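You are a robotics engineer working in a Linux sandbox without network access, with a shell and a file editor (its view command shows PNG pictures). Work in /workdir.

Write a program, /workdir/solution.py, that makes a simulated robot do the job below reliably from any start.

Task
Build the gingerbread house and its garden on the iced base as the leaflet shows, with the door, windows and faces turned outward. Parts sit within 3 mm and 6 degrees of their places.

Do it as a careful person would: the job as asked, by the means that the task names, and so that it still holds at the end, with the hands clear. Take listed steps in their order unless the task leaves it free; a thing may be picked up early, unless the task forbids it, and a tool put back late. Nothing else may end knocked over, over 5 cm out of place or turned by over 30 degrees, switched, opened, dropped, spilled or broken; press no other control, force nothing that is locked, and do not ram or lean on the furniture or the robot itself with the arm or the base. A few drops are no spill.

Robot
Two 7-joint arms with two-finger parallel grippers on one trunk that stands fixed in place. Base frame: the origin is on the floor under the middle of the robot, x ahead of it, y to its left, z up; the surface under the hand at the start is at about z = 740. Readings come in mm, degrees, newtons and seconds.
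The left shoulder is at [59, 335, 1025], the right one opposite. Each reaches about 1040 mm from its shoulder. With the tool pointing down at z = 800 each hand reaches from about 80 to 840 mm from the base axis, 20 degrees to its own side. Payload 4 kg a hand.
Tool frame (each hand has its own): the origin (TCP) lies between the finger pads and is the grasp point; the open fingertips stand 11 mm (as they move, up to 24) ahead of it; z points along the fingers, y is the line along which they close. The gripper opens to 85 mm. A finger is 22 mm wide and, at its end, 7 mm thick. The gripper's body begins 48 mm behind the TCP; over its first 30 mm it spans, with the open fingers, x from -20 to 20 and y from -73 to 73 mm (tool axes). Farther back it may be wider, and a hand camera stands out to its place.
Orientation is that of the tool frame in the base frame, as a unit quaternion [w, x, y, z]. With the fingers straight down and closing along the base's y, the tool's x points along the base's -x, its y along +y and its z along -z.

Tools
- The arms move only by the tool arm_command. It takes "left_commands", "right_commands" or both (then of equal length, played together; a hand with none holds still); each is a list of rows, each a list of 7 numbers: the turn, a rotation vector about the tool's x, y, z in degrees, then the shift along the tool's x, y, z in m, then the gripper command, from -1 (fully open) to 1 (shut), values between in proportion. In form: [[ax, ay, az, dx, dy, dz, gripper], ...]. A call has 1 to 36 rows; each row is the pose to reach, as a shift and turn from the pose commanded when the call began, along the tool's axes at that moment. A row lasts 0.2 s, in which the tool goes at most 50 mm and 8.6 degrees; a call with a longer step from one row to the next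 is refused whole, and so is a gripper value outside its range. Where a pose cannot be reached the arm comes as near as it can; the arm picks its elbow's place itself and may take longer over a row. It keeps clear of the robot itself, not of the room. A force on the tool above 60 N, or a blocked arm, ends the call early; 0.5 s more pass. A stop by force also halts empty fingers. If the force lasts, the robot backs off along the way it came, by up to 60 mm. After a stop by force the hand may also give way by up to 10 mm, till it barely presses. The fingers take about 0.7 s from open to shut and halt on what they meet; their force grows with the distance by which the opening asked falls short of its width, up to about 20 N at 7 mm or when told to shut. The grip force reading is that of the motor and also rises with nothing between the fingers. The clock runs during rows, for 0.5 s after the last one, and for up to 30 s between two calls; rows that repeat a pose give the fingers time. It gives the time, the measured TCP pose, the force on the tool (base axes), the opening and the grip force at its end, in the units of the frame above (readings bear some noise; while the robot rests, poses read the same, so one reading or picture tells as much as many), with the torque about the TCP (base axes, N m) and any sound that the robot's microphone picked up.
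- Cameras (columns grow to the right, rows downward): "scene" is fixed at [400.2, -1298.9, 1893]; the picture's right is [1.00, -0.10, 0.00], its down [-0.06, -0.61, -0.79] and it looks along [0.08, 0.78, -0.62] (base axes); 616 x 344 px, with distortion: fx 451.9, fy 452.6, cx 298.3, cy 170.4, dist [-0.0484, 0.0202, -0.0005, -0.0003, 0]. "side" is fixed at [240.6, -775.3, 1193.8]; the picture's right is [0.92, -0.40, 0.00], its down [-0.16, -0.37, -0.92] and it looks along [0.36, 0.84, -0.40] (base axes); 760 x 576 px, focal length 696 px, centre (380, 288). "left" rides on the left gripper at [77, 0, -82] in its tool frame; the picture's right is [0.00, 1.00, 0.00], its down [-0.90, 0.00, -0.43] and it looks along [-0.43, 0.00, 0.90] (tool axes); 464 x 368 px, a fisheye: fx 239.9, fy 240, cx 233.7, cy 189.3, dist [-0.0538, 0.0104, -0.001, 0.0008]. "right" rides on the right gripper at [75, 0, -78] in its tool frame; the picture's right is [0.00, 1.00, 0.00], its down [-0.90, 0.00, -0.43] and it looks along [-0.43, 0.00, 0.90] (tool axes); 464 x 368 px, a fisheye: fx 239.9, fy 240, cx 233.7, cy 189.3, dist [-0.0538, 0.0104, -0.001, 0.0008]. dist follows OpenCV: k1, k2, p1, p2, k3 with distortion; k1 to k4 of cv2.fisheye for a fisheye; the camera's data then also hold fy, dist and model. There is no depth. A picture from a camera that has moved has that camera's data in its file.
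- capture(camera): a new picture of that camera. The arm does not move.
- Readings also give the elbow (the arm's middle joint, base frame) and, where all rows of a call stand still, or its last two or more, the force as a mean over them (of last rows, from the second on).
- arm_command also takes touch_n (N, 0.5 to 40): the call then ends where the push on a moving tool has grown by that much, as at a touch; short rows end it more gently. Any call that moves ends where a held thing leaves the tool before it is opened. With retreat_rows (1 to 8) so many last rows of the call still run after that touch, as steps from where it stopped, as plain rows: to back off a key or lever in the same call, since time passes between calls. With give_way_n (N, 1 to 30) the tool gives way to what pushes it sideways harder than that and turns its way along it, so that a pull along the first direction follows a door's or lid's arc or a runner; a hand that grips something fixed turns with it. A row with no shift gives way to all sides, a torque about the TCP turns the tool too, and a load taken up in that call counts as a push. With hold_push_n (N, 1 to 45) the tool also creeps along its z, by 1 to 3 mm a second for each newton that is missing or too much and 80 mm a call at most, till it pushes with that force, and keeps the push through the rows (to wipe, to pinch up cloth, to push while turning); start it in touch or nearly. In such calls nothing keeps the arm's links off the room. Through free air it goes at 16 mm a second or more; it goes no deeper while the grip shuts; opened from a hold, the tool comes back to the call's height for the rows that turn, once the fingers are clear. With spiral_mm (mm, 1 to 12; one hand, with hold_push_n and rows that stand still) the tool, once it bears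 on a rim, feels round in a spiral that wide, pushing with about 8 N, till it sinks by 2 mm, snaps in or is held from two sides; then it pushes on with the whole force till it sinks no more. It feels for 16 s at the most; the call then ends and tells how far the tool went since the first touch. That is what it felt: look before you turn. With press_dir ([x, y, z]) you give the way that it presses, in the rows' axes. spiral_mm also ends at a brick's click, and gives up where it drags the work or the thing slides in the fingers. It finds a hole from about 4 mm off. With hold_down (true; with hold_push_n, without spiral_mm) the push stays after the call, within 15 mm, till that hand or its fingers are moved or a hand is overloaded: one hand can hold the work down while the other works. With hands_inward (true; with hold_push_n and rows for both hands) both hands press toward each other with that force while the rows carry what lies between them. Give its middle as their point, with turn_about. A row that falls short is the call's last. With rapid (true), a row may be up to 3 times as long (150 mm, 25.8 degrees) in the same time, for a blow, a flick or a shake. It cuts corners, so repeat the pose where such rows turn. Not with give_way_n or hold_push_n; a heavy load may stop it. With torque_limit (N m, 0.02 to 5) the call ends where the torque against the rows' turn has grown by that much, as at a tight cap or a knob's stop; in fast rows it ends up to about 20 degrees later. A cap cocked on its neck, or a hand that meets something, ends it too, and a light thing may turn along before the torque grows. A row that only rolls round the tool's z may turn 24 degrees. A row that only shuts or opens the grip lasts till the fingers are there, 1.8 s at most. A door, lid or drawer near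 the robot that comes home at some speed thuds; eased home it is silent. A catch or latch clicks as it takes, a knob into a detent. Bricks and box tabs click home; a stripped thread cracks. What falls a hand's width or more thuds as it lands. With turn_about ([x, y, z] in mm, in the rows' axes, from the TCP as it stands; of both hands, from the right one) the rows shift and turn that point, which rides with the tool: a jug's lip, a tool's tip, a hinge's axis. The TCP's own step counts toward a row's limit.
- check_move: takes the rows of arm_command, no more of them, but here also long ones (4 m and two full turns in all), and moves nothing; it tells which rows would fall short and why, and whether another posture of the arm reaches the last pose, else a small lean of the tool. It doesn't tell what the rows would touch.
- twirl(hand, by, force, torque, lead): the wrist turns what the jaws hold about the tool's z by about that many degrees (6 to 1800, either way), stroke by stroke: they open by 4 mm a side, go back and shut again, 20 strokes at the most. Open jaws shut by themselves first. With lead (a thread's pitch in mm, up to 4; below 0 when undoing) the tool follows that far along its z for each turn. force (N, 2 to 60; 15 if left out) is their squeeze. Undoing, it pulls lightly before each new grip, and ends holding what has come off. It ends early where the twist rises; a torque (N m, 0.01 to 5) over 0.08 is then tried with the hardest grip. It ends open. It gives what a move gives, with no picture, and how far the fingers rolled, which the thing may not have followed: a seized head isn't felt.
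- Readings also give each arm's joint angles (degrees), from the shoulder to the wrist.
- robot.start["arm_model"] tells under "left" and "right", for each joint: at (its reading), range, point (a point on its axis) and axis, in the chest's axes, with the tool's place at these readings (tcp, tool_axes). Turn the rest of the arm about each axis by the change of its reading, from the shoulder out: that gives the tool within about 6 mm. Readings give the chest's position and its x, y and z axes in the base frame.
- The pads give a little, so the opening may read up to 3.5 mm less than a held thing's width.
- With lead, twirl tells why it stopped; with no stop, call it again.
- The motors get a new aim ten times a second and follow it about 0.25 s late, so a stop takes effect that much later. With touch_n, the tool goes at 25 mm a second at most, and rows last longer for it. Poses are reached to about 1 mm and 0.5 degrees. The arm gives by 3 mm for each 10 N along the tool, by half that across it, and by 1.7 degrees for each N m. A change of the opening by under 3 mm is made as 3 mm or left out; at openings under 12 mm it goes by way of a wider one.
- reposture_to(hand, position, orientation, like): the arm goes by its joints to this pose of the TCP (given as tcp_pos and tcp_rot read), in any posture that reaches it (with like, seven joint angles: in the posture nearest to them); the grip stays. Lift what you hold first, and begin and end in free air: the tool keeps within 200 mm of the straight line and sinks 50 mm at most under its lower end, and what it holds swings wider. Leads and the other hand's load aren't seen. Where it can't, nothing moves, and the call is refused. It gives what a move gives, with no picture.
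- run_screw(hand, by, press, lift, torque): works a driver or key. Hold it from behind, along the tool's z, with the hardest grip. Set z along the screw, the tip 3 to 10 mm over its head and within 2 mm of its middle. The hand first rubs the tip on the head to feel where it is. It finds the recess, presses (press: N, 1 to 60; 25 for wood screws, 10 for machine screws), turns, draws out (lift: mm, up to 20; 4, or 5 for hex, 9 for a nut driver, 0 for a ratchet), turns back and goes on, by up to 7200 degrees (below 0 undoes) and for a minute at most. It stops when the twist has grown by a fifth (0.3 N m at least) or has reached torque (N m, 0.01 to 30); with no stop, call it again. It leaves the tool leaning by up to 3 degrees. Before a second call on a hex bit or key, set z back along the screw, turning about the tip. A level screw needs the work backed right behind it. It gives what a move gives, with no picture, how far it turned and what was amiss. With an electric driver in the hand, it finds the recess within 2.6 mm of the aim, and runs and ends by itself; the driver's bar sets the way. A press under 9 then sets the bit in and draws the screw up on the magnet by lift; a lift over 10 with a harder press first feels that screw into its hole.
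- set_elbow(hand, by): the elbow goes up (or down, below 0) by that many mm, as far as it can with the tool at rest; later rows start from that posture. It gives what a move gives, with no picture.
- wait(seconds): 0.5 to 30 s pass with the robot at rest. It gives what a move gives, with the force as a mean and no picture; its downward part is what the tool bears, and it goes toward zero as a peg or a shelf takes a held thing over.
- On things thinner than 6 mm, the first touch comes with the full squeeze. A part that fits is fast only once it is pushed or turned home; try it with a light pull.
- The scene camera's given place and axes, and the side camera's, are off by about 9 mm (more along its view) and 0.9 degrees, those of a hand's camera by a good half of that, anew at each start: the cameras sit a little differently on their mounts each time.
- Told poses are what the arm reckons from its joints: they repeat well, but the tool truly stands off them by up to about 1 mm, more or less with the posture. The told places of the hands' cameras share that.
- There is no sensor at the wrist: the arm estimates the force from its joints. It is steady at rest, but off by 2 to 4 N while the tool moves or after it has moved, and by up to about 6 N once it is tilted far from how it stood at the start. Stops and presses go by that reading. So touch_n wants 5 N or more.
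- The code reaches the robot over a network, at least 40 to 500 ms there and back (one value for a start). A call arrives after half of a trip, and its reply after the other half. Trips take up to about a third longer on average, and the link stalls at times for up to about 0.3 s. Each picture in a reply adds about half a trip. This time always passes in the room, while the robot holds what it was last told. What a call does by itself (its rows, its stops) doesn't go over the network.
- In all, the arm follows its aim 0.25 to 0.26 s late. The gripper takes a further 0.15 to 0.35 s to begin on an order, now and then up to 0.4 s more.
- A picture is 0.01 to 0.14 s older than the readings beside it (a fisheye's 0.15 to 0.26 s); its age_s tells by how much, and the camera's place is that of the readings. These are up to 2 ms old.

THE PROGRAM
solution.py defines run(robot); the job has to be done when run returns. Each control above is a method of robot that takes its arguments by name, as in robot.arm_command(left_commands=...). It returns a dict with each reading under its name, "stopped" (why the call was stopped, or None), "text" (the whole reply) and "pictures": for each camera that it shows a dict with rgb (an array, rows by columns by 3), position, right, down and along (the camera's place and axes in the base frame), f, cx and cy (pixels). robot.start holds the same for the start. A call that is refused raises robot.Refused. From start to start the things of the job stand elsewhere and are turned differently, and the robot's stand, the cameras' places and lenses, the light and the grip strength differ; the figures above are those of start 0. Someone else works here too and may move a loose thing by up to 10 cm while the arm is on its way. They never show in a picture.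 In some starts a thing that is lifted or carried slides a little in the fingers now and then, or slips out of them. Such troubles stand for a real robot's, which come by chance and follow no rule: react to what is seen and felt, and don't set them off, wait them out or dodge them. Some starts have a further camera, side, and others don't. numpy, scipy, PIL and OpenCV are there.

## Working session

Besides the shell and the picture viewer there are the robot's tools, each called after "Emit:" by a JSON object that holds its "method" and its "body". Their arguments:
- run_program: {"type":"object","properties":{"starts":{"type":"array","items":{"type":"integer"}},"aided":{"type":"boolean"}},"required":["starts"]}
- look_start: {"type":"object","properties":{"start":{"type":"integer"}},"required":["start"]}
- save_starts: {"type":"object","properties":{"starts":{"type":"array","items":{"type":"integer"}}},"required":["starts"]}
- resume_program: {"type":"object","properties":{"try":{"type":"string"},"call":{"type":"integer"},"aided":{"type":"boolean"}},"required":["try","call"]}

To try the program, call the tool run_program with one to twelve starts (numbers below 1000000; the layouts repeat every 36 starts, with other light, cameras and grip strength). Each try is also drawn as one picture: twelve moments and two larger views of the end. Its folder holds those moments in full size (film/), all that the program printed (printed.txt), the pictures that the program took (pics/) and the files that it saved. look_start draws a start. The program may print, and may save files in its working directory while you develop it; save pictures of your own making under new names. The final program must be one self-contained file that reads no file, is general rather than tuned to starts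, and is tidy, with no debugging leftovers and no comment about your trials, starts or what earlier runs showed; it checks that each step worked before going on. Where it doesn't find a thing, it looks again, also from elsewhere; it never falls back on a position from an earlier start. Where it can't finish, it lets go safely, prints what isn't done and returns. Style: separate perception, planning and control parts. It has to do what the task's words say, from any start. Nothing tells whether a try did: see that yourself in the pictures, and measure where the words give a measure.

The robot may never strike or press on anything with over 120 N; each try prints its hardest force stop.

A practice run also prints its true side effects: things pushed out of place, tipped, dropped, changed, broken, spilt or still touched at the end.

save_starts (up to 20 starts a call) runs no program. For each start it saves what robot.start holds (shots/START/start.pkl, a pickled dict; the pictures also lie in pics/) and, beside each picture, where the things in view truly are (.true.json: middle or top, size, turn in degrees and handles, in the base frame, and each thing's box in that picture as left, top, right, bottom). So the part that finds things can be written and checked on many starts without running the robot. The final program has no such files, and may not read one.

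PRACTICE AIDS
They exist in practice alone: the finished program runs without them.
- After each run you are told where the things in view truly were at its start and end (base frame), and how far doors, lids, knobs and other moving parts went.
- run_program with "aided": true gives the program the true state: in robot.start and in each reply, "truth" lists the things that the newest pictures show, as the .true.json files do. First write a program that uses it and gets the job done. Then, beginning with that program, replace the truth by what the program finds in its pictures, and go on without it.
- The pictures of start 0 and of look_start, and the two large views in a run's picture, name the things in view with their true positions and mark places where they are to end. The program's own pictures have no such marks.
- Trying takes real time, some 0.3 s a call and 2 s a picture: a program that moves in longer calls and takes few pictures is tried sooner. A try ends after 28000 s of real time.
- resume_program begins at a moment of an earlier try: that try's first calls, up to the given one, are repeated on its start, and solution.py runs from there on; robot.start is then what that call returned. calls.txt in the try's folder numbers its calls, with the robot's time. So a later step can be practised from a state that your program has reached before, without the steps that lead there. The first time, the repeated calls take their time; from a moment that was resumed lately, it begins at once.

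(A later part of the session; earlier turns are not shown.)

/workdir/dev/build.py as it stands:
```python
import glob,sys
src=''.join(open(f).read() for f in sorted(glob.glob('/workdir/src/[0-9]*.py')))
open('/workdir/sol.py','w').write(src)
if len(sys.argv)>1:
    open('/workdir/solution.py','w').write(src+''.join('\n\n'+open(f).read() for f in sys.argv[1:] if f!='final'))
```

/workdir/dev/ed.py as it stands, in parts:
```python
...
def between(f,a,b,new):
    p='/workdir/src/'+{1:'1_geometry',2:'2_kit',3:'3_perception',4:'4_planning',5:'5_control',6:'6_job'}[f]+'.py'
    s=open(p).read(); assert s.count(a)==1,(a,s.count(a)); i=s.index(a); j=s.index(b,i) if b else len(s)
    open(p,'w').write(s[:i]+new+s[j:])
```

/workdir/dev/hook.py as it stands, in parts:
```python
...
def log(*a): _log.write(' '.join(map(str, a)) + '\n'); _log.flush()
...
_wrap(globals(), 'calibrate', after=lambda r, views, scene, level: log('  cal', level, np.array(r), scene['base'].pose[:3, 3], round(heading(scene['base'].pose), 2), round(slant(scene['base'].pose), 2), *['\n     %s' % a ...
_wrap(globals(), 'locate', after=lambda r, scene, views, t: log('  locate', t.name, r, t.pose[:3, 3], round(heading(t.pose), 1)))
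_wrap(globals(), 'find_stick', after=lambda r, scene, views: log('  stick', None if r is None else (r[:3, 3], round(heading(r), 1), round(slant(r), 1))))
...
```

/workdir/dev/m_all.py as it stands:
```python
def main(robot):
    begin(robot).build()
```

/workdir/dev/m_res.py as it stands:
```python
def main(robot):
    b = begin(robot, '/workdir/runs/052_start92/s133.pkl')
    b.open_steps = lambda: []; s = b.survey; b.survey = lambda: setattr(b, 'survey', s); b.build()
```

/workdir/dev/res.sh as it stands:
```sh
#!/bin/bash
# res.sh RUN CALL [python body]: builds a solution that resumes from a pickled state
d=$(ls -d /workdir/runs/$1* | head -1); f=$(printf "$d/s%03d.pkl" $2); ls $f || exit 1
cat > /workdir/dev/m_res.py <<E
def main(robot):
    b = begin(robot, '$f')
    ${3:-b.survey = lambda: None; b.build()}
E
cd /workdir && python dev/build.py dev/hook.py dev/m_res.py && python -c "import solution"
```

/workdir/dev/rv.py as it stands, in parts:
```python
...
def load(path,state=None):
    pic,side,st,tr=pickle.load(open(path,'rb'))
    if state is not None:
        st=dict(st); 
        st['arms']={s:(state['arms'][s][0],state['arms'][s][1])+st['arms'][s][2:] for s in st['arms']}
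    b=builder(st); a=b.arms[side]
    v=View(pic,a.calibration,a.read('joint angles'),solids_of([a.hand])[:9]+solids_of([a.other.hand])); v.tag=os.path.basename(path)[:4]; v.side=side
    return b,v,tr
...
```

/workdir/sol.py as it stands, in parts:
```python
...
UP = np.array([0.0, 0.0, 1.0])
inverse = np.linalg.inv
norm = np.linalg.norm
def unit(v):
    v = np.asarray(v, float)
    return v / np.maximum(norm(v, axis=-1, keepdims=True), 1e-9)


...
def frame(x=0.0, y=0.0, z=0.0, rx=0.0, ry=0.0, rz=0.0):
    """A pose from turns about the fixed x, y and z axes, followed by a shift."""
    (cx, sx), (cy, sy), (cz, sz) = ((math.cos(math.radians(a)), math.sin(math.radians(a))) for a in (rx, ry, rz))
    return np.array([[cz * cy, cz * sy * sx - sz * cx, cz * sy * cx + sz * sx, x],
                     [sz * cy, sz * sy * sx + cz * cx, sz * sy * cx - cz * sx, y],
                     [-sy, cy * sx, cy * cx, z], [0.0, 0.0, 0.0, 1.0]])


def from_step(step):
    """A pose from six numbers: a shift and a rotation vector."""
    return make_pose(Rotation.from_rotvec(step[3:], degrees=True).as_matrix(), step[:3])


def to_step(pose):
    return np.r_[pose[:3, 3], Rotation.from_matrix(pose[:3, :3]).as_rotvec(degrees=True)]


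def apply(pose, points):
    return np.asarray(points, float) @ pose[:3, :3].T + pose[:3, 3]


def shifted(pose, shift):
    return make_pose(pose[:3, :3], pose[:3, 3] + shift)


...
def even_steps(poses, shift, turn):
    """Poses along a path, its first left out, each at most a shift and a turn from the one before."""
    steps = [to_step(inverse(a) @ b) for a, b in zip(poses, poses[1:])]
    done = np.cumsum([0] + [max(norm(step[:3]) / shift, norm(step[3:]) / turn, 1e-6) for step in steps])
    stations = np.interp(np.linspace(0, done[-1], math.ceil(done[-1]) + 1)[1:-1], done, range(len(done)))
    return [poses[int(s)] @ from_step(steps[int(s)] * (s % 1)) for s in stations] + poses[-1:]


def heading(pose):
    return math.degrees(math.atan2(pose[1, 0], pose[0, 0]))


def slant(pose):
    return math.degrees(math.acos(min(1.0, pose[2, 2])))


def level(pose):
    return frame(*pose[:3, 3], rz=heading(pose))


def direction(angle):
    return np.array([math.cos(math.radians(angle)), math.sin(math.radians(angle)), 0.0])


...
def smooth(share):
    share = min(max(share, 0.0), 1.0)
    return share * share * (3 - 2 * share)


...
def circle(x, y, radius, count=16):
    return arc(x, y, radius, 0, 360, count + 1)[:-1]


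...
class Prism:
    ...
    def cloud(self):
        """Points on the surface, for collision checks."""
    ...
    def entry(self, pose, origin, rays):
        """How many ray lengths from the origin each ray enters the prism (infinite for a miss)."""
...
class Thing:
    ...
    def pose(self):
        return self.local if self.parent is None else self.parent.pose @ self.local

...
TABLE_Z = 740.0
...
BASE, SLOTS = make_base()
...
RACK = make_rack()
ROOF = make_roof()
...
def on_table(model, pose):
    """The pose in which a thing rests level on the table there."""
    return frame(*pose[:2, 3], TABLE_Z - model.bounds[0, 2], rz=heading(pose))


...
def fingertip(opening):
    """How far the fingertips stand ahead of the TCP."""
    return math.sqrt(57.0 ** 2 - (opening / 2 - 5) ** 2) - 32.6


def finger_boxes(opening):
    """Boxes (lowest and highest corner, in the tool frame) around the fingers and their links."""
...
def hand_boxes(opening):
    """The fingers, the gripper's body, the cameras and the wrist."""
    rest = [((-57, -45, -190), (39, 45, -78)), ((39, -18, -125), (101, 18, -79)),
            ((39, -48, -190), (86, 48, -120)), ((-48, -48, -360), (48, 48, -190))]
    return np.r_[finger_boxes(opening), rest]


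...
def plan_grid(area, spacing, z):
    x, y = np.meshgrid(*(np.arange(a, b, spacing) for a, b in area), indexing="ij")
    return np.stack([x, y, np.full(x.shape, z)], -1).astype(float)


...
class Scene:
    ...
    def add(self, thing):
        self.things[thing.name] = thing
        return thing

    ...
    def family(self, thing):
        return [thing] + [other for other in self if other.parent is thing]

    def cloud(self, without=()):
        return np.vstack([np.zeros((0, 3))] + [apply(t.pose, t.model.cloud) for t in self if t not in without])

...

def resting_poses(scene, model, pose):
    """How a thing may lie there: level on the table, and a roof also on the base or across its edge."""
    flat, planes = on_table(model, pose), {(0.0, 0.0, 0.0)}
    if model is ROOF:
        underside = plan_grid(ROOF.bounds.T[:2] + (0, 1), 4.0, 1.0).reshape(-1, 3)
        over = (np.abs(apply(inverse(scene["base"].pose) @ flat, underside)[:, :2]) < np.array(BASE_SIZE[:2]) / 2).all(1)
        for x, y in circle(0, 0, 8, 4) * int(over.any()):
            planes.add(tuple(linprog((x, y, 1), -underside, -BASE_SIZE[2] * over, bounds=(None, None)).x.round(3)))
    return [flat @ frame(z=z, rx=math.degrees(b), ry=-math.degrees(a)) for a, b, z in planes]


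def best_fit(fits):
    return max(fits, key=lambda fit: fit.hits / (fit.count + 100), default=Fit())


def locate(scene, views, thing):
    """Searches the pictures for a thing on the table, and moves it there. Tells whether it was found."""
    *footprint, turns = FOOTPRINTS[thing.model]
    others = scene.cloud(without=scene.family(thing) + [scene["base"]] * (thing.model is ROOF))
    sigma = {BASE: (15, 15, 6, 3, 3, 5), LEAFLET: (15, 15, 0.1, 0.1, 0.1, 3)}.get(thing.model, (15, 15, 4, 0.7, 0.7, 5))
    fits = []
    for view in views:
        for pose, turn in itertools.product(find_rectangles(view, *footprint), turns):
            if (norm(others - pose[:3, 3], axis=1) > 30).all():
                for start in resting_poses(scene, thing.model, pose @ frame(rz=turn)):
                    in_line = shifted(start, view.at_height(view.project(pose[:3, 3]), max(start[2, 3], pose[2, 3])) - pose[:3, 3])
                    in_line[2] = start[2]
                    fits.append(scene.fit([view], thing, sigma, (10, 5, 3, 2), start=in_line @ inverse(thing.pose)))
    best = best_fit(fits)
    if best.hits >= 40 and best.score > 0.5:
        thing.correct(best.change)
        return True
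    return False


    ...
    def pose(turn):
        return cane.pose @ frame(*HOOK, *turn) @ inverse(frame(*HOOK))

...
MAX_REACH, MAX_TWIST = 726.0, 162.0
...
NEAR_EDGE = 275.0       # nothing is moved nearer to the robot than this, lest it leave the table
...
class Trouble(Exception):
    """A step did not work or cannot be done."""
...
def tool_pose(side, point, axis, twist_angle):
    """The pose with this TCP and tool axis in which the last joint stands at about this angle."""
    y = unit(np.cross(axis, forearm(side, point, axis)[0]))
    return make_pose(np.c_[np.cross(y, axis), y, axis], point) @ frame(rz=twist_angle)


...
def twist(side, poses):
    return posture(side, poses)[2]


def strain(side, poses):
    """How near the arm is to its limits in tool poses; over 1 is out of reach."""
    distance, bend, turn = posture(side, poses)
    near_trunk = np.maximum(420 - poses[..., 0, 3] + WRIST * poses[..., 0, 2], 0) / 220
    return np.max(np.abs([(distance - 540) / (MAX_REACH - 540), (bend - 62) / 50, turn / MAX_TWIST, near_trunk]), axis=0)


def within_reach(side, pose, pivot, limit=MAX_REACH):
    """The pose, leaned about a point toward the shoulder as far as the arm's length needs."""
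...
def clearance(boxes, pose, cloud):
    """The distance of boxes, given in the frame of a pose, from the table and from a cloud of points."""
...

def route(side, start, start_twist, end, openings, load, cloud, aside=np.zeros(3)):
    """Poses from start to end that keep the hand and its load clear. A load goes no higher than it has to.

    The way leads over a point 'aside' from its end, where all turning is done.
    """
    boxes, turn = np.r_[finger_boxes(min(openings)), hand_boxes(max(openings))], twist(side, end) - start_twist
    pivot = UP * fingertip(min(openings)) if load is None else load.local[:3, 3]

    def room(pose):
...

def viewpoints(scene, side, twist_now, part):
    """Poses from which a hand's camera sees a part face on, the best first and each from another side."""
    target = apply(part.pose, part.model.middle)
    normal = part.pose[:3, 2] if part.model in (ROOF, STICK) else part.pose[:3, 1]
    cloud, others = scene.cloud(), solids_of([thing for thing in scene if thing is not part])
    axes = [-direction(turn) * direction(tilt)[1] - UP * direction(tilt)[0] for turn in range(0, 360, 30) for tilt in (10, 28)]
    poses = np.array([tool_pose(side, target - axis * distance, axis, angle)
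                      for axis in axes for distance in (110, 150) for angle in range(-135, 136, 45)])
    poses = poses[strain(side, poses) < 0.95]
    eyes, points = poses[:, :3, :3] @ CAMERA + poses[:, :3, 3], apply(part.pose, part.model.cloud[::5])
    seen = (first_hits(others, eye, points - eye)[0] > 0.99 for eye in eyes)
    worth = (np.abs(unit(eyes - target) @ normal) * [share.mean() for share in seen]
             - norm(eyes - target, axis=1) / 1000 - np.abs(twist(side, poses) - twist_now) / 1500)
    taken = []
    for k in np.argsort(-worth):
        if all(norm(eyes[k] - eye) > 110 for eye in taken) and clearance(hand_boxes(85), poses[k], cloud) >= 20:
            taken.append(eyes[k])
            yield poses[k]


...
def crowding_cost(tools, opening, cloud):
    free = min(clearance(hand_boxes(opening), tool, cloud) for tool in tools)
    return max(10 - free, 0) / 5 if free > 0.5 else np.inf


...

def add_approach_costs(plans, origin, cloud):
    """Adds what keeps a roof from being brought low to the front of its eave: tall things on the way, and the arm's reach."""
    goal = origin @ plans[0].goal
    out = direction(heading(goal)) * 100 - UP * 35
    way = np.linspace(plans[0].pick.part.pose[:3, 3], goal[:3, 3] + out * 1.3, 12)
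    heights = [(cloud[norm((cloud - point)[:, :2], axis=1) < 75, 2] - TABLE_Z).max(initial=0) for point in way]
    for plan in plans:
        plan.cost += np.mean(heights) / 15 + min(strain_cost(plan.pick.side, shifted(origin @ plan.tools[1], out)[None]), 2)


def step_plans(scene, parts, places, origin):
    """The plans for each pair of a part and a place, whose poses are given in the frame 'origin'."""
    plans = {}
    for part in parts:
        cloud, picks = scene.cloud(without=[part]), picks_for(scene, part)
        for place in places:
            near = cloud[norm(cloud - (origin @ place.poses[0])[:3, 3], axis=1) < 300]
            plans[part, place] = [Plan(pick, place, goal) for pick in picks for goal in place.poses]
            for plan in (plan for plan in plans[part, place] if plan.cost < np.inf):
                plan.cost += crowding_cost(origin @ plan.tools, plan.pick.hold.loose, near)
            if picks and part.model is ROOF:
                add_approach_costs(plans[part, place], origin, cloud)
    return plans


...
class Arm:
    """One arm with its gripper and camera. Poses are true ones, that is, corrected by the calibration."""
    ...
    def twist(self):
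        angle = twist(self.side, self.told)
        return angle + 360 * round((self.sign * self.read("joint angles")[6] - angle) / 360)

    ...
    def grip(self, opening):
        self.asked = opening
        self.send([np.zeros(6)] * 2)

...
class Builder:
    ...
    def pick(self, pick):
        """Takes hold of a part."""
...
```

```bash
cd /workdir && cat >> dev/hook.py <<'E'
def dropping(b, shares, model=None):
    go = Arm.go
    def g(arm, way):
        if arm.load and arm.load.model is (model or ROOF) and shares and len(way) > 8:
            s = shares.pop(0)
            if s:
                go(arm, way[:int(len(way) * s)]); log('DROP at', arm.load.pose[:3, 3], round(slant(arm.load.pose))); arm.grip(34)
        go(arm, way)
    Arm.go = g
def until(b, name):
    k = [i for i, s in enumerate(b.steps) if name in s[0].name][0]; b.steps = b.steps[:k + 1]
E
sed -i "s/_wrap(globals(), 'locate', after=lambda r, scene, views, t: log('  locate', t.name, r, t.pose\[:3, 3\], round(heading(t.pose), 1)))/_wrap(globals(), 'locate', after=lambda r, scene, views, t: log('  locate', t.name, r, t.pose[:3, 3], round(heading(t.pose), 1), round(slant(t.pose), 1), _true(t) if t.model is ROOF else ''))/" dev/hook.py
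grep -n "^PICK.*roof" runs/051_start100/log.txt runs/051_start98/log.txt runs/051_start78/log.txt | cut -c1-120
```

```text
runs/051_start100/log.txt:273:PICK second roof left call 170 cost 0.5 lean 0 hold [ -2.95   0.    34.16   0.   -14.     
runs/051_start98/log.txt:228:PICK second roof left call 141 cost 0.5 lean 0 hold [ -2.95   0.    34.16   0.   -14.     0
runs/051_start98/log.txt:257:PICK first roof right call 156 cost 0.9 lean 0 hold [ -5.55   0.    34.57   0.   -27.     0
runs/051_start78/log.txt:196:PICK first roof right call 124 cost 0.2 lean 0 hold [-0.    0.   32.21  0.   -0.    0.  ] c
runs/051_start78/log.txt:226:PICK second roof left call 141 cost 0.6 lean 0 hold [-0.   -0.   32.21  0.   -0.   60.  ] c
```

```bash
cd /workdir && dev/res.sh 051_start78 124 "b.survey = lambda: None; b.make_room = lambda: None; until(b, 'roof'); dropping(b, [0.5, 0.35, 0.3, 0, 0.45, 0.45, 0.4]); b.build()"
```

```text
/workdir/runs/051_start78/s124.pkl
```

Emit:
{"method": "resume_program", "body": {"try": "runs/051_start78", "call": 124, "aided": true}}

```text
start 78: the program ran to its end; ended at 418 s after 57 calls; force stops 0; side effects: gb roof1 broken; picture: runs/054_start78/film.png
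truly, at the start (base frame, mm): iced gingerbread base middle [646.0, 99.0, 748.0], turned -91.0 degrees; gingerbread wall middle [656.0, 405.0, 783.0], turned -85.0 degrees; gingerbread wall middle [704.0, 409.0, 783.0], turned -85.0 degrees; gingerbread door gable middle [752.0, 413.0, 813.0], turned -85.0 degrees; gingerbread window gable middle [800.0, 418.0, 813.0], turned -85.0 degrees; gingerbread fence middle [670.0, -192.0, 770.0], turned -91.0 degrees; gingerbread fence middle [668.0, -296.0, 770.0], turned -91.0 degrees; gingerbread man middle [735.0, -176.0, 787.0], turned -91.0 degrees; snowman cookie middle [734.0, -251.0, 781.0], turned -91.0 degrees; forked tree cookie middle [800.0, -195.0, 790.0], turned -91.0 degrees; pointed tree cookie middle [798.0, -299.0, 794.0], turned -91.0 degrees; gingerbread roof middle [433.0, 338.0, 753.0], turned 79.0 degrees; candy cane middle [712.0, -330.0, 784.0], turned -91.0 degrees; gingerbread roof middle [531.0, -201.0, 753.0], turned -155.0 degrees; candy cane middle [752.0, -330.0, 784.0], turned -91.0 degrees; peppermint stick middle [597.0, 185.0, 761.0], turned 141.0 degrees
truly, at the end (base frame, mm): iced gingerbread base middle [646.0, 99.0, 748.0], turned -91.0 degrees; gingerbread wall middle [679.0, 78.0, 793.0], turned -2.0 degrees; gingerbread wall middle [683.0, 178.0, 793.0], turned 178.0 degrees; gingerbread door gable middle [631.0, 129.0, 811.0], turned -92.0 degrees; gingerbread window gable middle [731.0, 127.0, 811.0], turned 88.0 degrees; gingerbread fence middle [670.0, -193.0, 770.0], turned -93.0 degrees; gingerbread fence middle [668.0, -296.0, 770.0], turned -91.0 degrees; gingerbread man middle [735.0, -176.0, 787.0], turned -91.0 degrees; snowman cookie middle [734.0, -251.0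, 781.0], turned -91.0 degrees; forked tree cookie middle [800.0, -195.0, 790.0], turned -91.0 degrees; pointed tree cookie middle [798.0, -299.0, 794.0], turned -91.0 degrees; gingerbread roof middle [616.0, 274.0, 770.0], turned 104.0 degrees; candy cane middle [712.0, -330.0, 784.0], turned -91.0 degrees; gingerbread roof middle [-7902.0, 15898.0, -59987.0], turned -140.0 degrees; candy cane middle [752.0, -330.0, 784.0], turned -91.0 degrees; peppermint stick middle [414.0, -1.0, 745.0], turned 180.0 degrees
Setback: the second roof slipped out of the hand.
Setback: the second roof slipped out of the hand.
Stopped: the first roof was not found. Not done: right roof, left roof.
```

```bash
cd /workdir && grep -E "^PICK|DROP|locate|fit (first|second) roof|SAY|DONE|!!|Error" runs/054*/log.txt | sed -E 's/ +/ /g' | cut -c1-170
```

```text
PICK second roof left call 124 cost 0.6 lean 0 hold [-0. -0. 32.21 0. -0. 60. ] cpu 2
DROP at [563.29 286.87 810.34] 25
 locate second roof True [561.72 281.23 747.97] 102.5 12.1 true ead roof [-1.2 0.53 4.14] dyaw 0.5 tilt 12
SAY Setback: the second roof slipped out of the hand.
PICK second roof left call 134 cost 0.0 lean 0 hold [ 0. -0. 32.21 0. -0. 150. ] cpu 8
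DROP at [617.31 276.85 802.8 ] 24
 locate second roof True [616.66 270.76 752.85] 103.2 0.3 true ead roof [ 3.32 -0.84 5.16] dyaw 0.8 tilt 1
SAY Setback: the second roof slipped out of the hand.
PICK first roof right call 144 cost 0.2 lean 0 hold [-0. 0. 32.21 0. -0. 0. ] cpu 14
DROP at [ 573.74 -125.12 815.73] 11
 !! call 154 arm_command None ['heard: crash']
 locate first roof False [ 573.9 -125. 815.83] -141.6 10.7 true ad fence [-27.93 119.03 -45.22] dyaw -41.4 tilt 0
 locate first roof False [ 573.9 -125. 815.83] -141.6 10.7 true ad fence [-27.93 119.03 -45.22] dyaw -41.4 tilt 0
 locate first roof False [ 573.9 -125. 815.83] -141.6 10.7 true ad fence [-27.93 119.03 -45.22] dyaw -41.4 tilt 0
 locate first roof False [ 573.9 -125. 815.83] -141.6 10.7 true ad fence [-27.93 119.03 -45.22] dyaw -41.4 tilt 0
 locate first roof False [ 573.9 -125. 815.83] -141.6 10.7 true ad fence [-27.93 119.03 -45.22] dyaw -41.4 tilt 0
 locate first roof False [ 573.9 -125. 815.83] -141.6 10.7 true ad fence [-27.93 119.03 -45.22] dyaw -41.4 tilt 0
 locate first roof False [ 573.9 -125. 815.83] -141.6 10.7 true ad fence [-27.93 119.03 -45.22] dyaw -41.4 tilt 0
 locate first roof False [ 573.9 -125. 815.83] -141.6 10.7 true ad fence [-27.93 119.03 -45.22] dyaw -41.4 tilt 0
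 locate first roof False [ 573.9 -125. 815.83] -141.6 10.7 true ad fence [-27.93 119.03 -45.22] dyaw -41.4 tilt 0
 locate first roof False [ 573.9 -125. 815.83] -141.6 10.7 true ad fence [-27.93 119.03 -45.22] dyaw -41.4 tilt 0
SAY Stopped: the first roof was not found. Not done: right roof, left roof.
```

```bash
cd /workdir && cat > dev/ed27.py <<'E'
from dev.ed import *
between(3, "def resting_poses(", "def best_fit(", '''def supports(scene, model):
    """The boards on which a thing may have come to lie."""
    return [thing for thing in scene if model is ROOF and thing.model in (BASE, RACK)]


def resting_poses(scene, model, pose):
    """How a thing may lie there: level on the table, on a board or across its edge."""
    flat, planes = on_table(model, pose), {(0.0, 0.0, 0.0)}
    underside, ground = plan_grid(model.bounds.T[:2] + (0, 1), 4.0, 1.0).reshape(-1, 3), 0.0
    for board in supports(scene, model):
        over = np.abs(apply(inverse(board.pose) @ flat, underside)) < board.model.bounds[1]
        ground = np.maximum(ground, over[:, :2].all(1) * (board.pose[2, 3] - TABLE_Z))
    for x, y in circle(0, 0, 8, 4) * int(np.any(ground)):
        planes.add(tuple(linprog((x, y, 1), -underside, -ground, bounds=(None, None)).x.round(3)))
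    return [flat @ frame(z=z, rx=math.degrees(b), ry=-math.degrees(a)) for a, b, z in planes]


''')
sub(3, """scene.family(thing) + [scene["base"]] * (thing.model is ROOF))""", "scene.family(thing) + supports(scene, thing.model))")
between(4, "def route(", "def viewpoints(", '''def raised(side, course, length, start, end, openings, load, cloud, low=False):
    """Poses along a course (the pose at a share of the way and a height), raised until the hand and its load are clear."""
    boxes = np.r_[finger_boxes(min(openings)), hand_boxes(max(openings))]
    pivot = UP * fingertip(min(openings)) if load is None else load.local[:3, 3]

    def room(pose):
        free = clearance(boxes, pose, cloud)
        return free if load is None else min(free, clearance(load.model.bounds[None], pose @ load.local, cloud) + 6 * low)

    ends = [(pose[:3, 3], room(pose)) for pose in (start, end)]

    @functools.cache
    def station(share, z):
        """The pose there, and whether it is too near to something."""
        pose = course(share, z)
        pose = within_reach(side, pose, apply(pose, pivot), MAX_REACH + 3)
        return pose, room(pose) < min([18.0] + [0.7 * free - 0.5 + 0.2 * norm(pose[:3, 3] - at) for at, free in ends])

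    shares = np.linspace(0, 1, 2 + int(length / 12))
    heights = np.interp(shares, (0, 1), (start[2, 3], end[2, 3]))
    if load:
        heights[1:-1] = heights.min() + (0 if low else 20)
    for _ in range(45):
        heights = np.max(heights - length * np.abs(shares - shares[:, None]) * (2 if low else 1), axis=1)
        poses, tight = zip(*map(station, shares, heights))
        if not any(tight):
            return [*poses, end]
        heights += 8 * np.array(tight)
    raise Trouble("no clear way for the %s hand" % side)


def route(side, start, start_twist, end, openings, load, cloud):
    """The straight way from start to end, over what stands between them."""
    turn = twist(side, end) - start_twist

    def course(share, z):
        axis, point = (start + (end - start) * share)[:3, 2:].T
        return tool_pose(side, np.r_[point[:2], z], unit(axis), start_twist + turn * share)

    length = norm((end - start)[:2, 3]) + 1.5 * abs(turn) + 100 * norm((end - start)[:3, 2])
    return raised(side, course, length, start, end, openings, load, cloud)


def low_route(side, start, start_twist, end, openings, load, cloud):
    """The way that holds a load high, where a fall would break it, for the shortest time.

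    The load stays level and is turned on its way to a point beside its goal. It is tilted at the last.
    """
    first, last = start @ load.local, end @ load.local
    turn = start_twist - twist(side, end)
    turn += (heading(last) - heading(first) - turn + 180) % 360 - 180
    tilts = [to_step(inverse(level(pose)) @ pose) for pose in (first, last)]

    def by_way_of(aside):
        corner = norm((shifted(last, aside) - first)[:2, 3]) + abs(turn) + 1
        length = corner + norm(aside)

        def course(share, z):
            early, late = min(share * length / corner, 1.0), smooth(1 - (1 - share) * length / max(norm(aside), 110))
            point = first[:3, 3] + (last - first)[:3, 3] * early + aside * np.interp(share * length, (0, corner, length), (0, 1, 0))
            pose = frame(*point, rz=heading(first) + turn * early) @ from_step(tilts[0] * (1 - early) + tilts[1] * late)
            pose = pose @ inverse(load.local)
            return shifted(pose, UP * (z - pose[2, 3]))

        return raised(side, course, length, start, end, openings, load, cloud, True)

    def risk(way):
        tools = np.array(even_steps(way, 10.0, 2.8))
        loads = (tools @ load.local)[:, :3, 3]
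        if strain(side, tools).max() > 1.04 or loads[:, 0].min() < min(loads[0, 0] - 1, NEAR_EDGE + 20):
            return np.inf
        return sum(0.05 + smooth((z - TABLE_Z - 25) / 80) for z in loads[:, 2])

    ways = [route(side, start, start_twist, end, openings, load, cloud)]
    for aside in (direction(angle) * distance for angle in range(0, 360, 30) for distance in (60, 105, 150, 195)):
        waiting = frame(*(last[:3, 3] + aside)[:2], TABLE_Z + 35, rz=heading(last))
        if unit(aside) @ unit((last - first)[:3, 3]) < 0.8 and clearance(load.model.bounds[None], waiting, cloud) > 5:
            with contextlib.suppress(Trouble):
                ways.append(by_way_of(aside))
    return min(ways, key=risk)


''')
between(4, "def add_approach_costs(", "def step_plans(", '''def crossing_cost(roof, goal, cloud):
    """The cost of the tall things between a roof and the front of its eave."""
    way = np.linspace(roof.pose[:3, 3], goal[:3, 3] + direction(heading(goal)) * 130, 12)
    return np.mean([(cloud[norm((cloud - point)[:, :2], axis=1) < 75, 2] - TABLE_Z).max(initial=0) for point in way]) / 15


''')
sub(4, """            for plan in (plan for plan in plans[part, place] if plan.cost < np.inf):
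                plan.cost += crowding_cost(origin @ plan.tools, plan.pick.hold.loose, near)
            if picks and part.model is ROOF:
                add_approach_costs(plans[part, place], origin, cloud)
""", """            crossing = crossing_cost(part, origin @ place.poses[0], cloud) if part.model is ROOF else 0.0
            for plan in (plan for plan in plans[part, place] if plan.cost < np.inf):
                plan.cost += crowding_cost(origin @ plan.tools, plan.pick.hold.loose, near) + crossing
""")
E
python -m dev.ed27 && python dev/build.py && (timeout 550 python -m dev.t61 5 10 14 1 3 > /tmp/b.txt & sleep 20; timeout 550 python -m dev.t61 2 22 28 6 7 8 > /tmp/a.txt ; wait; cat /tmp/a.txt /tmp/b.txt)
```

```text
2 left c2.1 tilt 14 turn -73 1+8s 15 15 15 23 43 63 63 55 36 31 15 14 30 23 41 66 84 106 122
2 left c4.8 tilt 14 turn -35 0+9s 15 18 31 31 31 33 58 84 103 103 96 81 55 32 31 31 30 31 31 17 30 31 38 48 69 81 106 122
22 right c3.0 tilt 26 turn -108 1+6s 15 31 31 31 31 31 31 31 31 31 31 31 31 31 26 15 15 16 36 19 21 25 31 45 70 81 106 122
22 right c3.0 tilt 14 turn 3 0+9s 15 15 15 15 14 15 15 15 15 15 15 23 16 20 33 54 79 87 88 98 111 115 122
28 left c1.0 tilt 0 turn -106 1+5s 15 15 21 31 31 15 15 15 15 15 15 21 26 32 39 63 81 106 122
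28 left c4.3 tilt 39 turn 10 0+8s 15 15 15 15 31 46 71 96 120 145 158 158 158 158 158 151 146 137 122
6 left c1.4 tilt 14 turn 10 1+4s 15 15 15 23 31 31 31 31 31 39 43 49 65 83 105 122
6 right c1.6 tilt 0 turn -96 0+4s 18 31 31 31 31 31 36 32 31 31 39 61 81 90 112 122
7 right c1.7 tilt 26 turn 70 1+5s 15 15 15 24 31 31 31 31 31 31 31 30 38 38 39 49 70 82 107 122
7 left c2.0 tilt 14 turn 135 0+4s 15 15 15 19 31 31 31 31 31 31 31 31 31 31 31 31 31 31 31 33 54 79 95 94 112 113 122
8 right c1.2 tilt 14 turn -34 1+6s 15 14 15 15 15 15 15 14 26 31 31 31 31 31 31 31 31 23 15 15 30 24 43 69 84 106 122
8 right c3.6 tilt 39 turn -48 0+8s 15 31 31 31 31 31 36 47 41 38 31 30 31 36 30 33 43 53 75 90 112 122
5 right c1.1 tilt 0 turn -41 1+6s 15 15 15 15 15 15 29 31 31 31 31 31 31 31 19 15 15 15 22 26 32 48 72 90 106 122
5 left c3.6 tilt 27 turn 119 0+11s 15 22 31 31 31 31 31 31 31 31 31 31 30 41 62 85 87 89 110 114 122
10 right c1.7 tilt 26 turn -11 1+5s 15 15 15 15 18 31 31 31 18 15 14 30 23 40 66 83 106 122
10 right c3.3 tilt 40 turn 133 0+12s 15 15 15 15 15 15 15 15 22 23 16 15 15 31 31 31 31 37 63 90 116 143 159 159 158 153 146 142 134 122
14 right c0.6 tilt 0 turn 3 1+4s 15 15 15 15 15 15 15 15 30 23 42 68 83 105 122
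14 left c1.4 tilt 14 turn 85 0+6s 15 14 15 22 22 23 19 15 20 30 31 38 48 70 81 106 122
1 right c1.4 tilt 27 turn 6 1+7s 15 15 15 14 15 15 15 31 31 31 31 46 47 34 32 46 51 60 79 89 106 122
1 left c4.0 tilt 26 turn -66 0+8s 15 15 15 17 30 31 31 31 31 39 40 51 75 83 102 113 122
3 left c1.6 tilt 14 turn 184 1+7s 15 15 15 15 15 15 15 28 31 31 31 31 31 31 31 31 31 31 31 31 31 31 31 31 31 31 30 30 34 52 70 82 106 122
3 right c4.5 tilt 26 turn -35 0+8s 15 15 15 17 31 31 31 31 31 31 31 31 31 31 44 28 28 26 37 62 81 93 113 122
```

View /workdir/v/a.png

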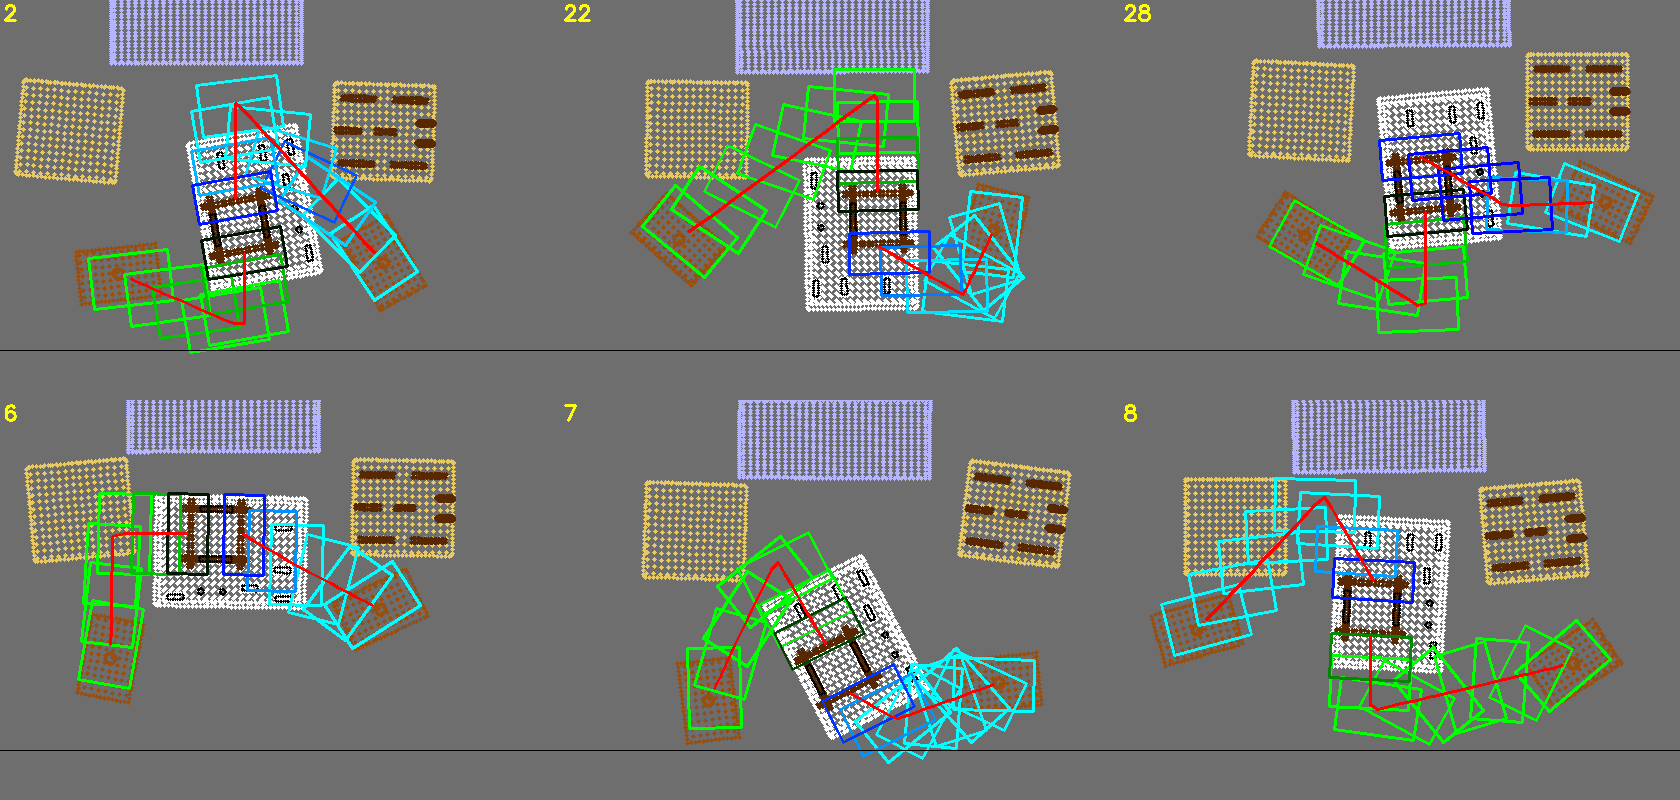

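```bash
cd /workdir && cat > dev/ed28.py <<'E'
from dev.ed import *
between(4, "def crossing_cost(", "def step_plans(", '''def crossing_cost(scene, roof, goal):
    """The cost of the tall things, other than the house, between a roof and the front of its eave."""
    cloud = scene.cloud(without=scene.family(scene["base"]) + [roof])
    way = np.linspace(roof.pose[:3, 3], goal[:3, 3] + direction(heading(goal)) * 130, 12)
    return np.mean([(cloud[norm((cloud - point)[:, :2], axis=1) < 100, 2] - TABLE_Z - 20).max(initial=0) for point in way]) / 6


''')
sub(4, "crossing_cost(part, origin @ place.poses[0], cloud)", "crossing_cost(scene, part, origin @ place.poses[0])")
E
python -m dev.ed28 && python dev/build.py && (timeout 550 python -m dev.t61 2 28 10 ) && dev/res.sh 051_start78 124 "b.survey = lambda: None; b.make_room = lambda: None; until(b, 'roof'); dropping(b, [0.3, 0.3, 0.5, 0, 0.2, 0.25, 0.45]); b.build()"
```

```text
2 left c0.7 tilt 14 turn -73 1+7s 15 15 15 23 43 63 63 55 36 31 15 14 30 23 41 66 84 106 122
2 left c0.8 tilt 14 turn -35 0+9s 15 18 31 31 31 33 58 84 103 103 96 81 55 32 31 31 30 31 31 17 30 31 38 48 69 81 106 122
28 right c0.7 tilt 14 turn -78 1+6s 14 14 15 15 15 15 15 19 23 15 14 28 31 30 31 31 31 31 31 31 31 30 24 15 15 15 15 15 23 28 32 40 66 81 106 122
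28 right c5.5 tilt 39 turn 141 0+9s 22 47 62 63 71 76 79 79 79 79 79 71 71 63 55 47 35 31 36 39 62 85 86 91 109 115 122
10 right c0.6 tilt 14 turn 42 1+6s 15 15 15 15 15 31 31 31 31 31 31 30 31 50 76 80 90 112 122
10 left c1.4 tilt 27 turn 125 0+10s 15 15 15 35 55 55 58 81 87 87 87 79 79 62 55 46 36 31 38 38 47 63 76 90 112 122
/workdir/runs/051_start78/s124.pkl
```

Emit:
{"method": "resume_program", "body": {"try": "runs/051_start78", "call": 124, "aided": true}}

```text
start 78: the program ran to its end; ended at 509 s after 101 calls; force stops 0; side effects: none; picture: runs/055_start78/film.png
truly, at the start (base frame, mm): iced gingerbread base middle [646.0, 99.0, 748.0], turned -91.0 degrees; gingerbread wall middle [656.0, 405.0, 783.0], turned -85.0 degrees; gingerbread wall middle [704.0, 409.0, 783.0], turned -85.0 degrees; gingerbread door gable middle [752.0, 413.0, 813.0], turned -85.0 degrees; gingerbread window gable middle [800.0, 418.0, 813.0], turned -85.0 degrees; gingerbread fence middle [670.0, -192.0, 770.0], turned -91.0 degrees; gingerbread fence middle [668.0, -296.0, 770.0], turned -91.0 degrees; gingerbread man middle [735.0, -176.0, 787.0], turned -91.0 degrees; snowman cookie middle [734.0, -251.0, 781.0], turned -91.0 degrees; forked tree cookie middle [800.0, -195.0, 790.0], turned -91.0 degrees; pointed tree cookie middle [798.0, -299.0, 794.0], turned -91.0 degrees; gingerbread roof middle [433.0, 338.0, 753.0], turned 79.0 degrees; candy cane middle [712.0, -330.0, 784.0], turned -91.0 degrees; gingerbread roof middle [531.0, -201.0, 753.0], turned -155.0 degrees; candy cane middle [752.0, -330.0, 784.0], turned -91.0 degrees; peppermint stick middle [597.0, 185.0, 761.0], turned 141.0 degrees
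truly, at the end (base frame, mm): iced gingerbread base middle [646.0, 99.0, 748.0], turned -91.0 degrees; gingerbread wall middle [679.0, 78.0, 793.0], turned -2.0 degrees; gingerbread wall middle [683.0, 177.0, 793.0], turned 178.0 degrees; gingerbread door gable middle [631.0, 129.0, 811.0], turned -92.0 degrees; gingerbread window gable middle [731.0, 127.0, 811.0], turned 88.0 degrees; gingerbread fence middle [670.0, -192.0, 770.0], turned -91.0 degrees; gingerbread fence middle [668.0, -296.0, 770.0], turned -91.0 degrees; gingerbread man middle [735.0, -176.0, 787.0], turned -91.0 degrees; snowman cookie middle [734.0, -251.0, 781.0], turned -91.0 degrees; forked tree cookie middle [800.0, -195.0, 790.0], turned -91.0 degrees; pointed tree cookie middle [798.0, -299.0, 794.0], turned -91.0 degrees; gingerbread roof middle [683.0, 177.0, 854.0], turned 89.0 degrees; candy cane middle [712.0, -330.0, 784.0], turned -91.0 degrees; gingerbread roof middle [680.0, 79.0, 854.0], turned -91.0 degrees; candy cane middle [752.0, -330.0, 784.0], turned -91.0 degrees; peppermint stick middle [414.0, -1.0, 745.0], turned 180.0 degrees
Setback: the first roof slipped out of the hand.
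Setback: the first roof slipped out of the hand.
Setback: the first roof slipped out of the hand.
Setback: the first roof slipped out of the hand.
Setback: the first roof slipped out of the hand.
Setback: the first roof slipped out of the hand.
```

```bash
cd /workdir && grep -E "^PICK|DROP|locate|SAY|DONE|!!|Error" runs/055*/log.txt | sed -E 's/ +/ /g' | cut -c1-170 | uniq
```

```text
PICK first roof left call 124 cost 0.6 lean 0 hold [ 2.56 -1.48 34.16 18.3 -4.9 149.03] cpu 2
DROP at [516.38 -55.1 771.24] 0
 locate first roof True [518.04 -53.86 749.62] -63.3 9.6 true ead roof [ 0.96 -1.52 4.87] dyaw 0.3 tilt 9
SAY Setback: the first roof slipped out of the hand.
PICK first roof right call 135 cost 0.0 lean 0 hold [ 0. 0. 32.21 -0. -0. -90. ] cpu 12
DROP at [566.48 -87.85 774.46] 2
 locate first roof True [565.41 -86.51 746.67] -84.3 9.2 true ead roof [0.7 1.22 4.64] dyaw 0.3 tilt 9
SAY Setback: the first roof slipped out of the hand.
PICK first roof right call 145 cost 0.0 lean 0 hold [-0. 0. 32.21 0. -0. 0. ] cpu 17
DROP at [680.78 -70.04 771.15] 0
 locate first roof True [681.32 -69.89 749.76] -91.1 13.3 true ead roof [-0.48 -1.55 2.53] dyaw 0.1 tilt 13
SAY Setback: the first roof slipped out of the hand.
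PICK second roof left call 155 cost 0.6 lean 0 hold [-0. -0. 32.21 0. -0. 60. ] cpu 23
 DONE left roof est err [ 0.45 0.04 -1.08 -0.29 0.59 -0.02] true ead roof [ 0.09 -0.15 1.32] dyaw 0.3 tilt 40
PICK first roof right call 174 cost 0.0 lean 0 hold [-0. 0. 32.21 0. -0. 0. ] cpu 29
DROP at [679.44 -62.56 773.8 ] 1
 locate first roof True [679.14 -62.65 750.68] -91.2 14.9 true ead roof [-0.95 -0.36 3.6 ] dyaw 0.2 tilt 15
SAY Setback: the first roof slipped out of the hand.
PICK first roof right call 185 cost 0.2 lean 0 hold [ 0. 0. 32.21 -0. -0. -90. ] cpu 33
DROP at [679.64 -57.33 773.63] 2
 locate first roof True [679.55 -56.54 752.19] -91.4 16.4 true ead roof [-0.15 0.27 3.39] dyaw 0.4 tilt 16
SAY Setback: the first roof slipped out of the hand.
PICK first roof right call 195 cost 0.0 lean 0 hold [ 0. 0. 32.21 -0. -0. -90. ] cpu 37
DROP at [679.91 -30.6 776.09] 10
 locate first roof True [678.38 -27.94 751.94] -91.3 0.5 true ead roof [ 0.95 -0.75 5.05] dyaw 0.3 tilt 0
SAY Setback: the first roof slipped out of the hand.
PICK first roof right call 205 cost 1.2 lean 0 hold [ 1.48 -2.56 34.16 7.33 12.69 -59.69] cpu 42
 DONE right roof est err [ 0.55 -0. -0.17 0.11 0.77 -0.02] true ead roof [ 0.35 -0.54 1.54] dyaw 0.3 tilt 40
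```

```bash
cd /workdir && cat > dev/ed29.py <<'E'
from dev.ed import *
between(4, "    def by_way_of(aside):", "def viewpoints(", '''    across = unit(np.cross(UP, (last - first)[:3, 3]))

    def by_way_of(aside, bulge):
        corner = norm((shifted(last, aside) - first)[:2, 3]) + abs(turn) + abs(bulge) + 1
        length = corner + norm(aside)

        def course(share, z):
            early, late = min(share * length / corner, 1.0), smooth(1 - (1 - share) * length / max(norm(aside), 110))
            point = (first[:3, 3] + (last - first)[:3, 3] * early + across * bulge * math.sin(math.pi * early)
                     + aside * np.interp(share * length, (0, corner, length), (0, 1, 0)))
            pose = frame(*point, rz=heading(first) + turn * early) @ from_step(tilts[0] * (1 - early) + tilts[1] * late)
            pose = pose @ inverse(load.local)
            return shifted(pose, UP * (z - pose[2, 3]))

        return raised(side, course, length, start, end, openings, load, cloud, True)

    def risk(way):
        tools = np.array(even_steps(way, 10.0, 2.8))
        loads = (tools @ load.local)[:, :3, 3]
        if strain(side, tools).max() > 1.04 or loads[:, 0].min() < min(loads[0, 0] - 1, NEAR_EDGE + 20):
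            return np.inf
        return sum(0.05 + smooth((z - TABLE_Z - 25) / 80) for z in loads[:, 2])

    def ranked(asides, bulges):
        found = []
        for aside, bulge in itertools.product(asides, bulges):
            with contextlib.suppress(Trouble):
                found.append((risk(way := by_way_of(aside, bulge)), way, aside))
        return sorted(found, key=lambda entry: entry[0])

    def has_room(aside):
        waiting = frame(*(last[:3, 3] + aside)[:2], TABLE_Z + 35, rz=heading(last))
        return unit(aside) @ unit((last - first)[:3, 3]) < 0.8 and clearance(load.model.bounds[None], waiting, cloud) > 5

    plain = ranked(filter(has_room, (direction(angle) * size for angle in range(0, 360, 30) for size in (60, 105, 150, 195))), [0])
    bent = ranked([aside for _, _, aside in plain[:4]], (-100, -50, 50, 100))
    return min([route(side, start, start_twist, end, openings, load, cloud)] + [way for _, way, _ in plain[:1] + bent[:1]], key=risk)


''')
sub(4, "for pose in (first, last)]\n\n    across", "for pose in (first, last)]\n    across")
E
python -m dev.ed29 && python dev/build.py && (timeout 550 python -m dev.t61 2 28 10 ) && python dev/build.py dev/hook.py dev/m_all.py && python -c "import solution" && cat dev/sm.sh
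```

```text
2 left c0.7 tilt 14 turn -73 1+14s 15 15 15 15 31 31 31 28 15 15 15 15 15 23 25 32 58 79 89 106 122
2 left c0.8 tilt 14 turn -35 0+21s 15 18 31 31 31 33 58 84 103 103 96 81 55 32 31 31 30 31 31 17 30 31 38 48 69 81 106 122
28 right c0.7 tilt 14 turn -78 1+12s 15 15 15 15 15 15 14 15 15 15 15 15 15 15 15 15 14 14 15 15 15 15 15 15 15 15 15 15 22 26 32 39 64 81 106 122
28 right c5.5 tilt 39 turn 141 0+20s 15 25 31 30 31 31 31 31 31 31 31 31 31 31 31 31 31 31 30 37 38 50 72 84 106 122
10 right c0.6 tilt 14 turn 42 1+11s 15 15 15 15 15 31 31 31 31 31 31 30 31 50 76 80 90 112 122
10 left c1.4 tilt 27 turn 125 0+23s 15 15 15 31 31 31 31 31 31 31 31 31 31 31 31 30 31 34 38 38 47 65 77 92 113 122
#!/bin/bash
# summary of runs: sm.sh RUN [pattern]
for d in runs/$1*; do echo "== $d"; grep -E "${2:-DONE|SAY|END|Trouble|Setback|Error|!!}" $d/log.txt | sed -e 's/  */ /g' -e 's/\[ /[/g' -e 's/; the commanded.*//' -e 's/the force on the tool changed by as much as was asked/touch/' | cut -c1-${W:-140}; done
```

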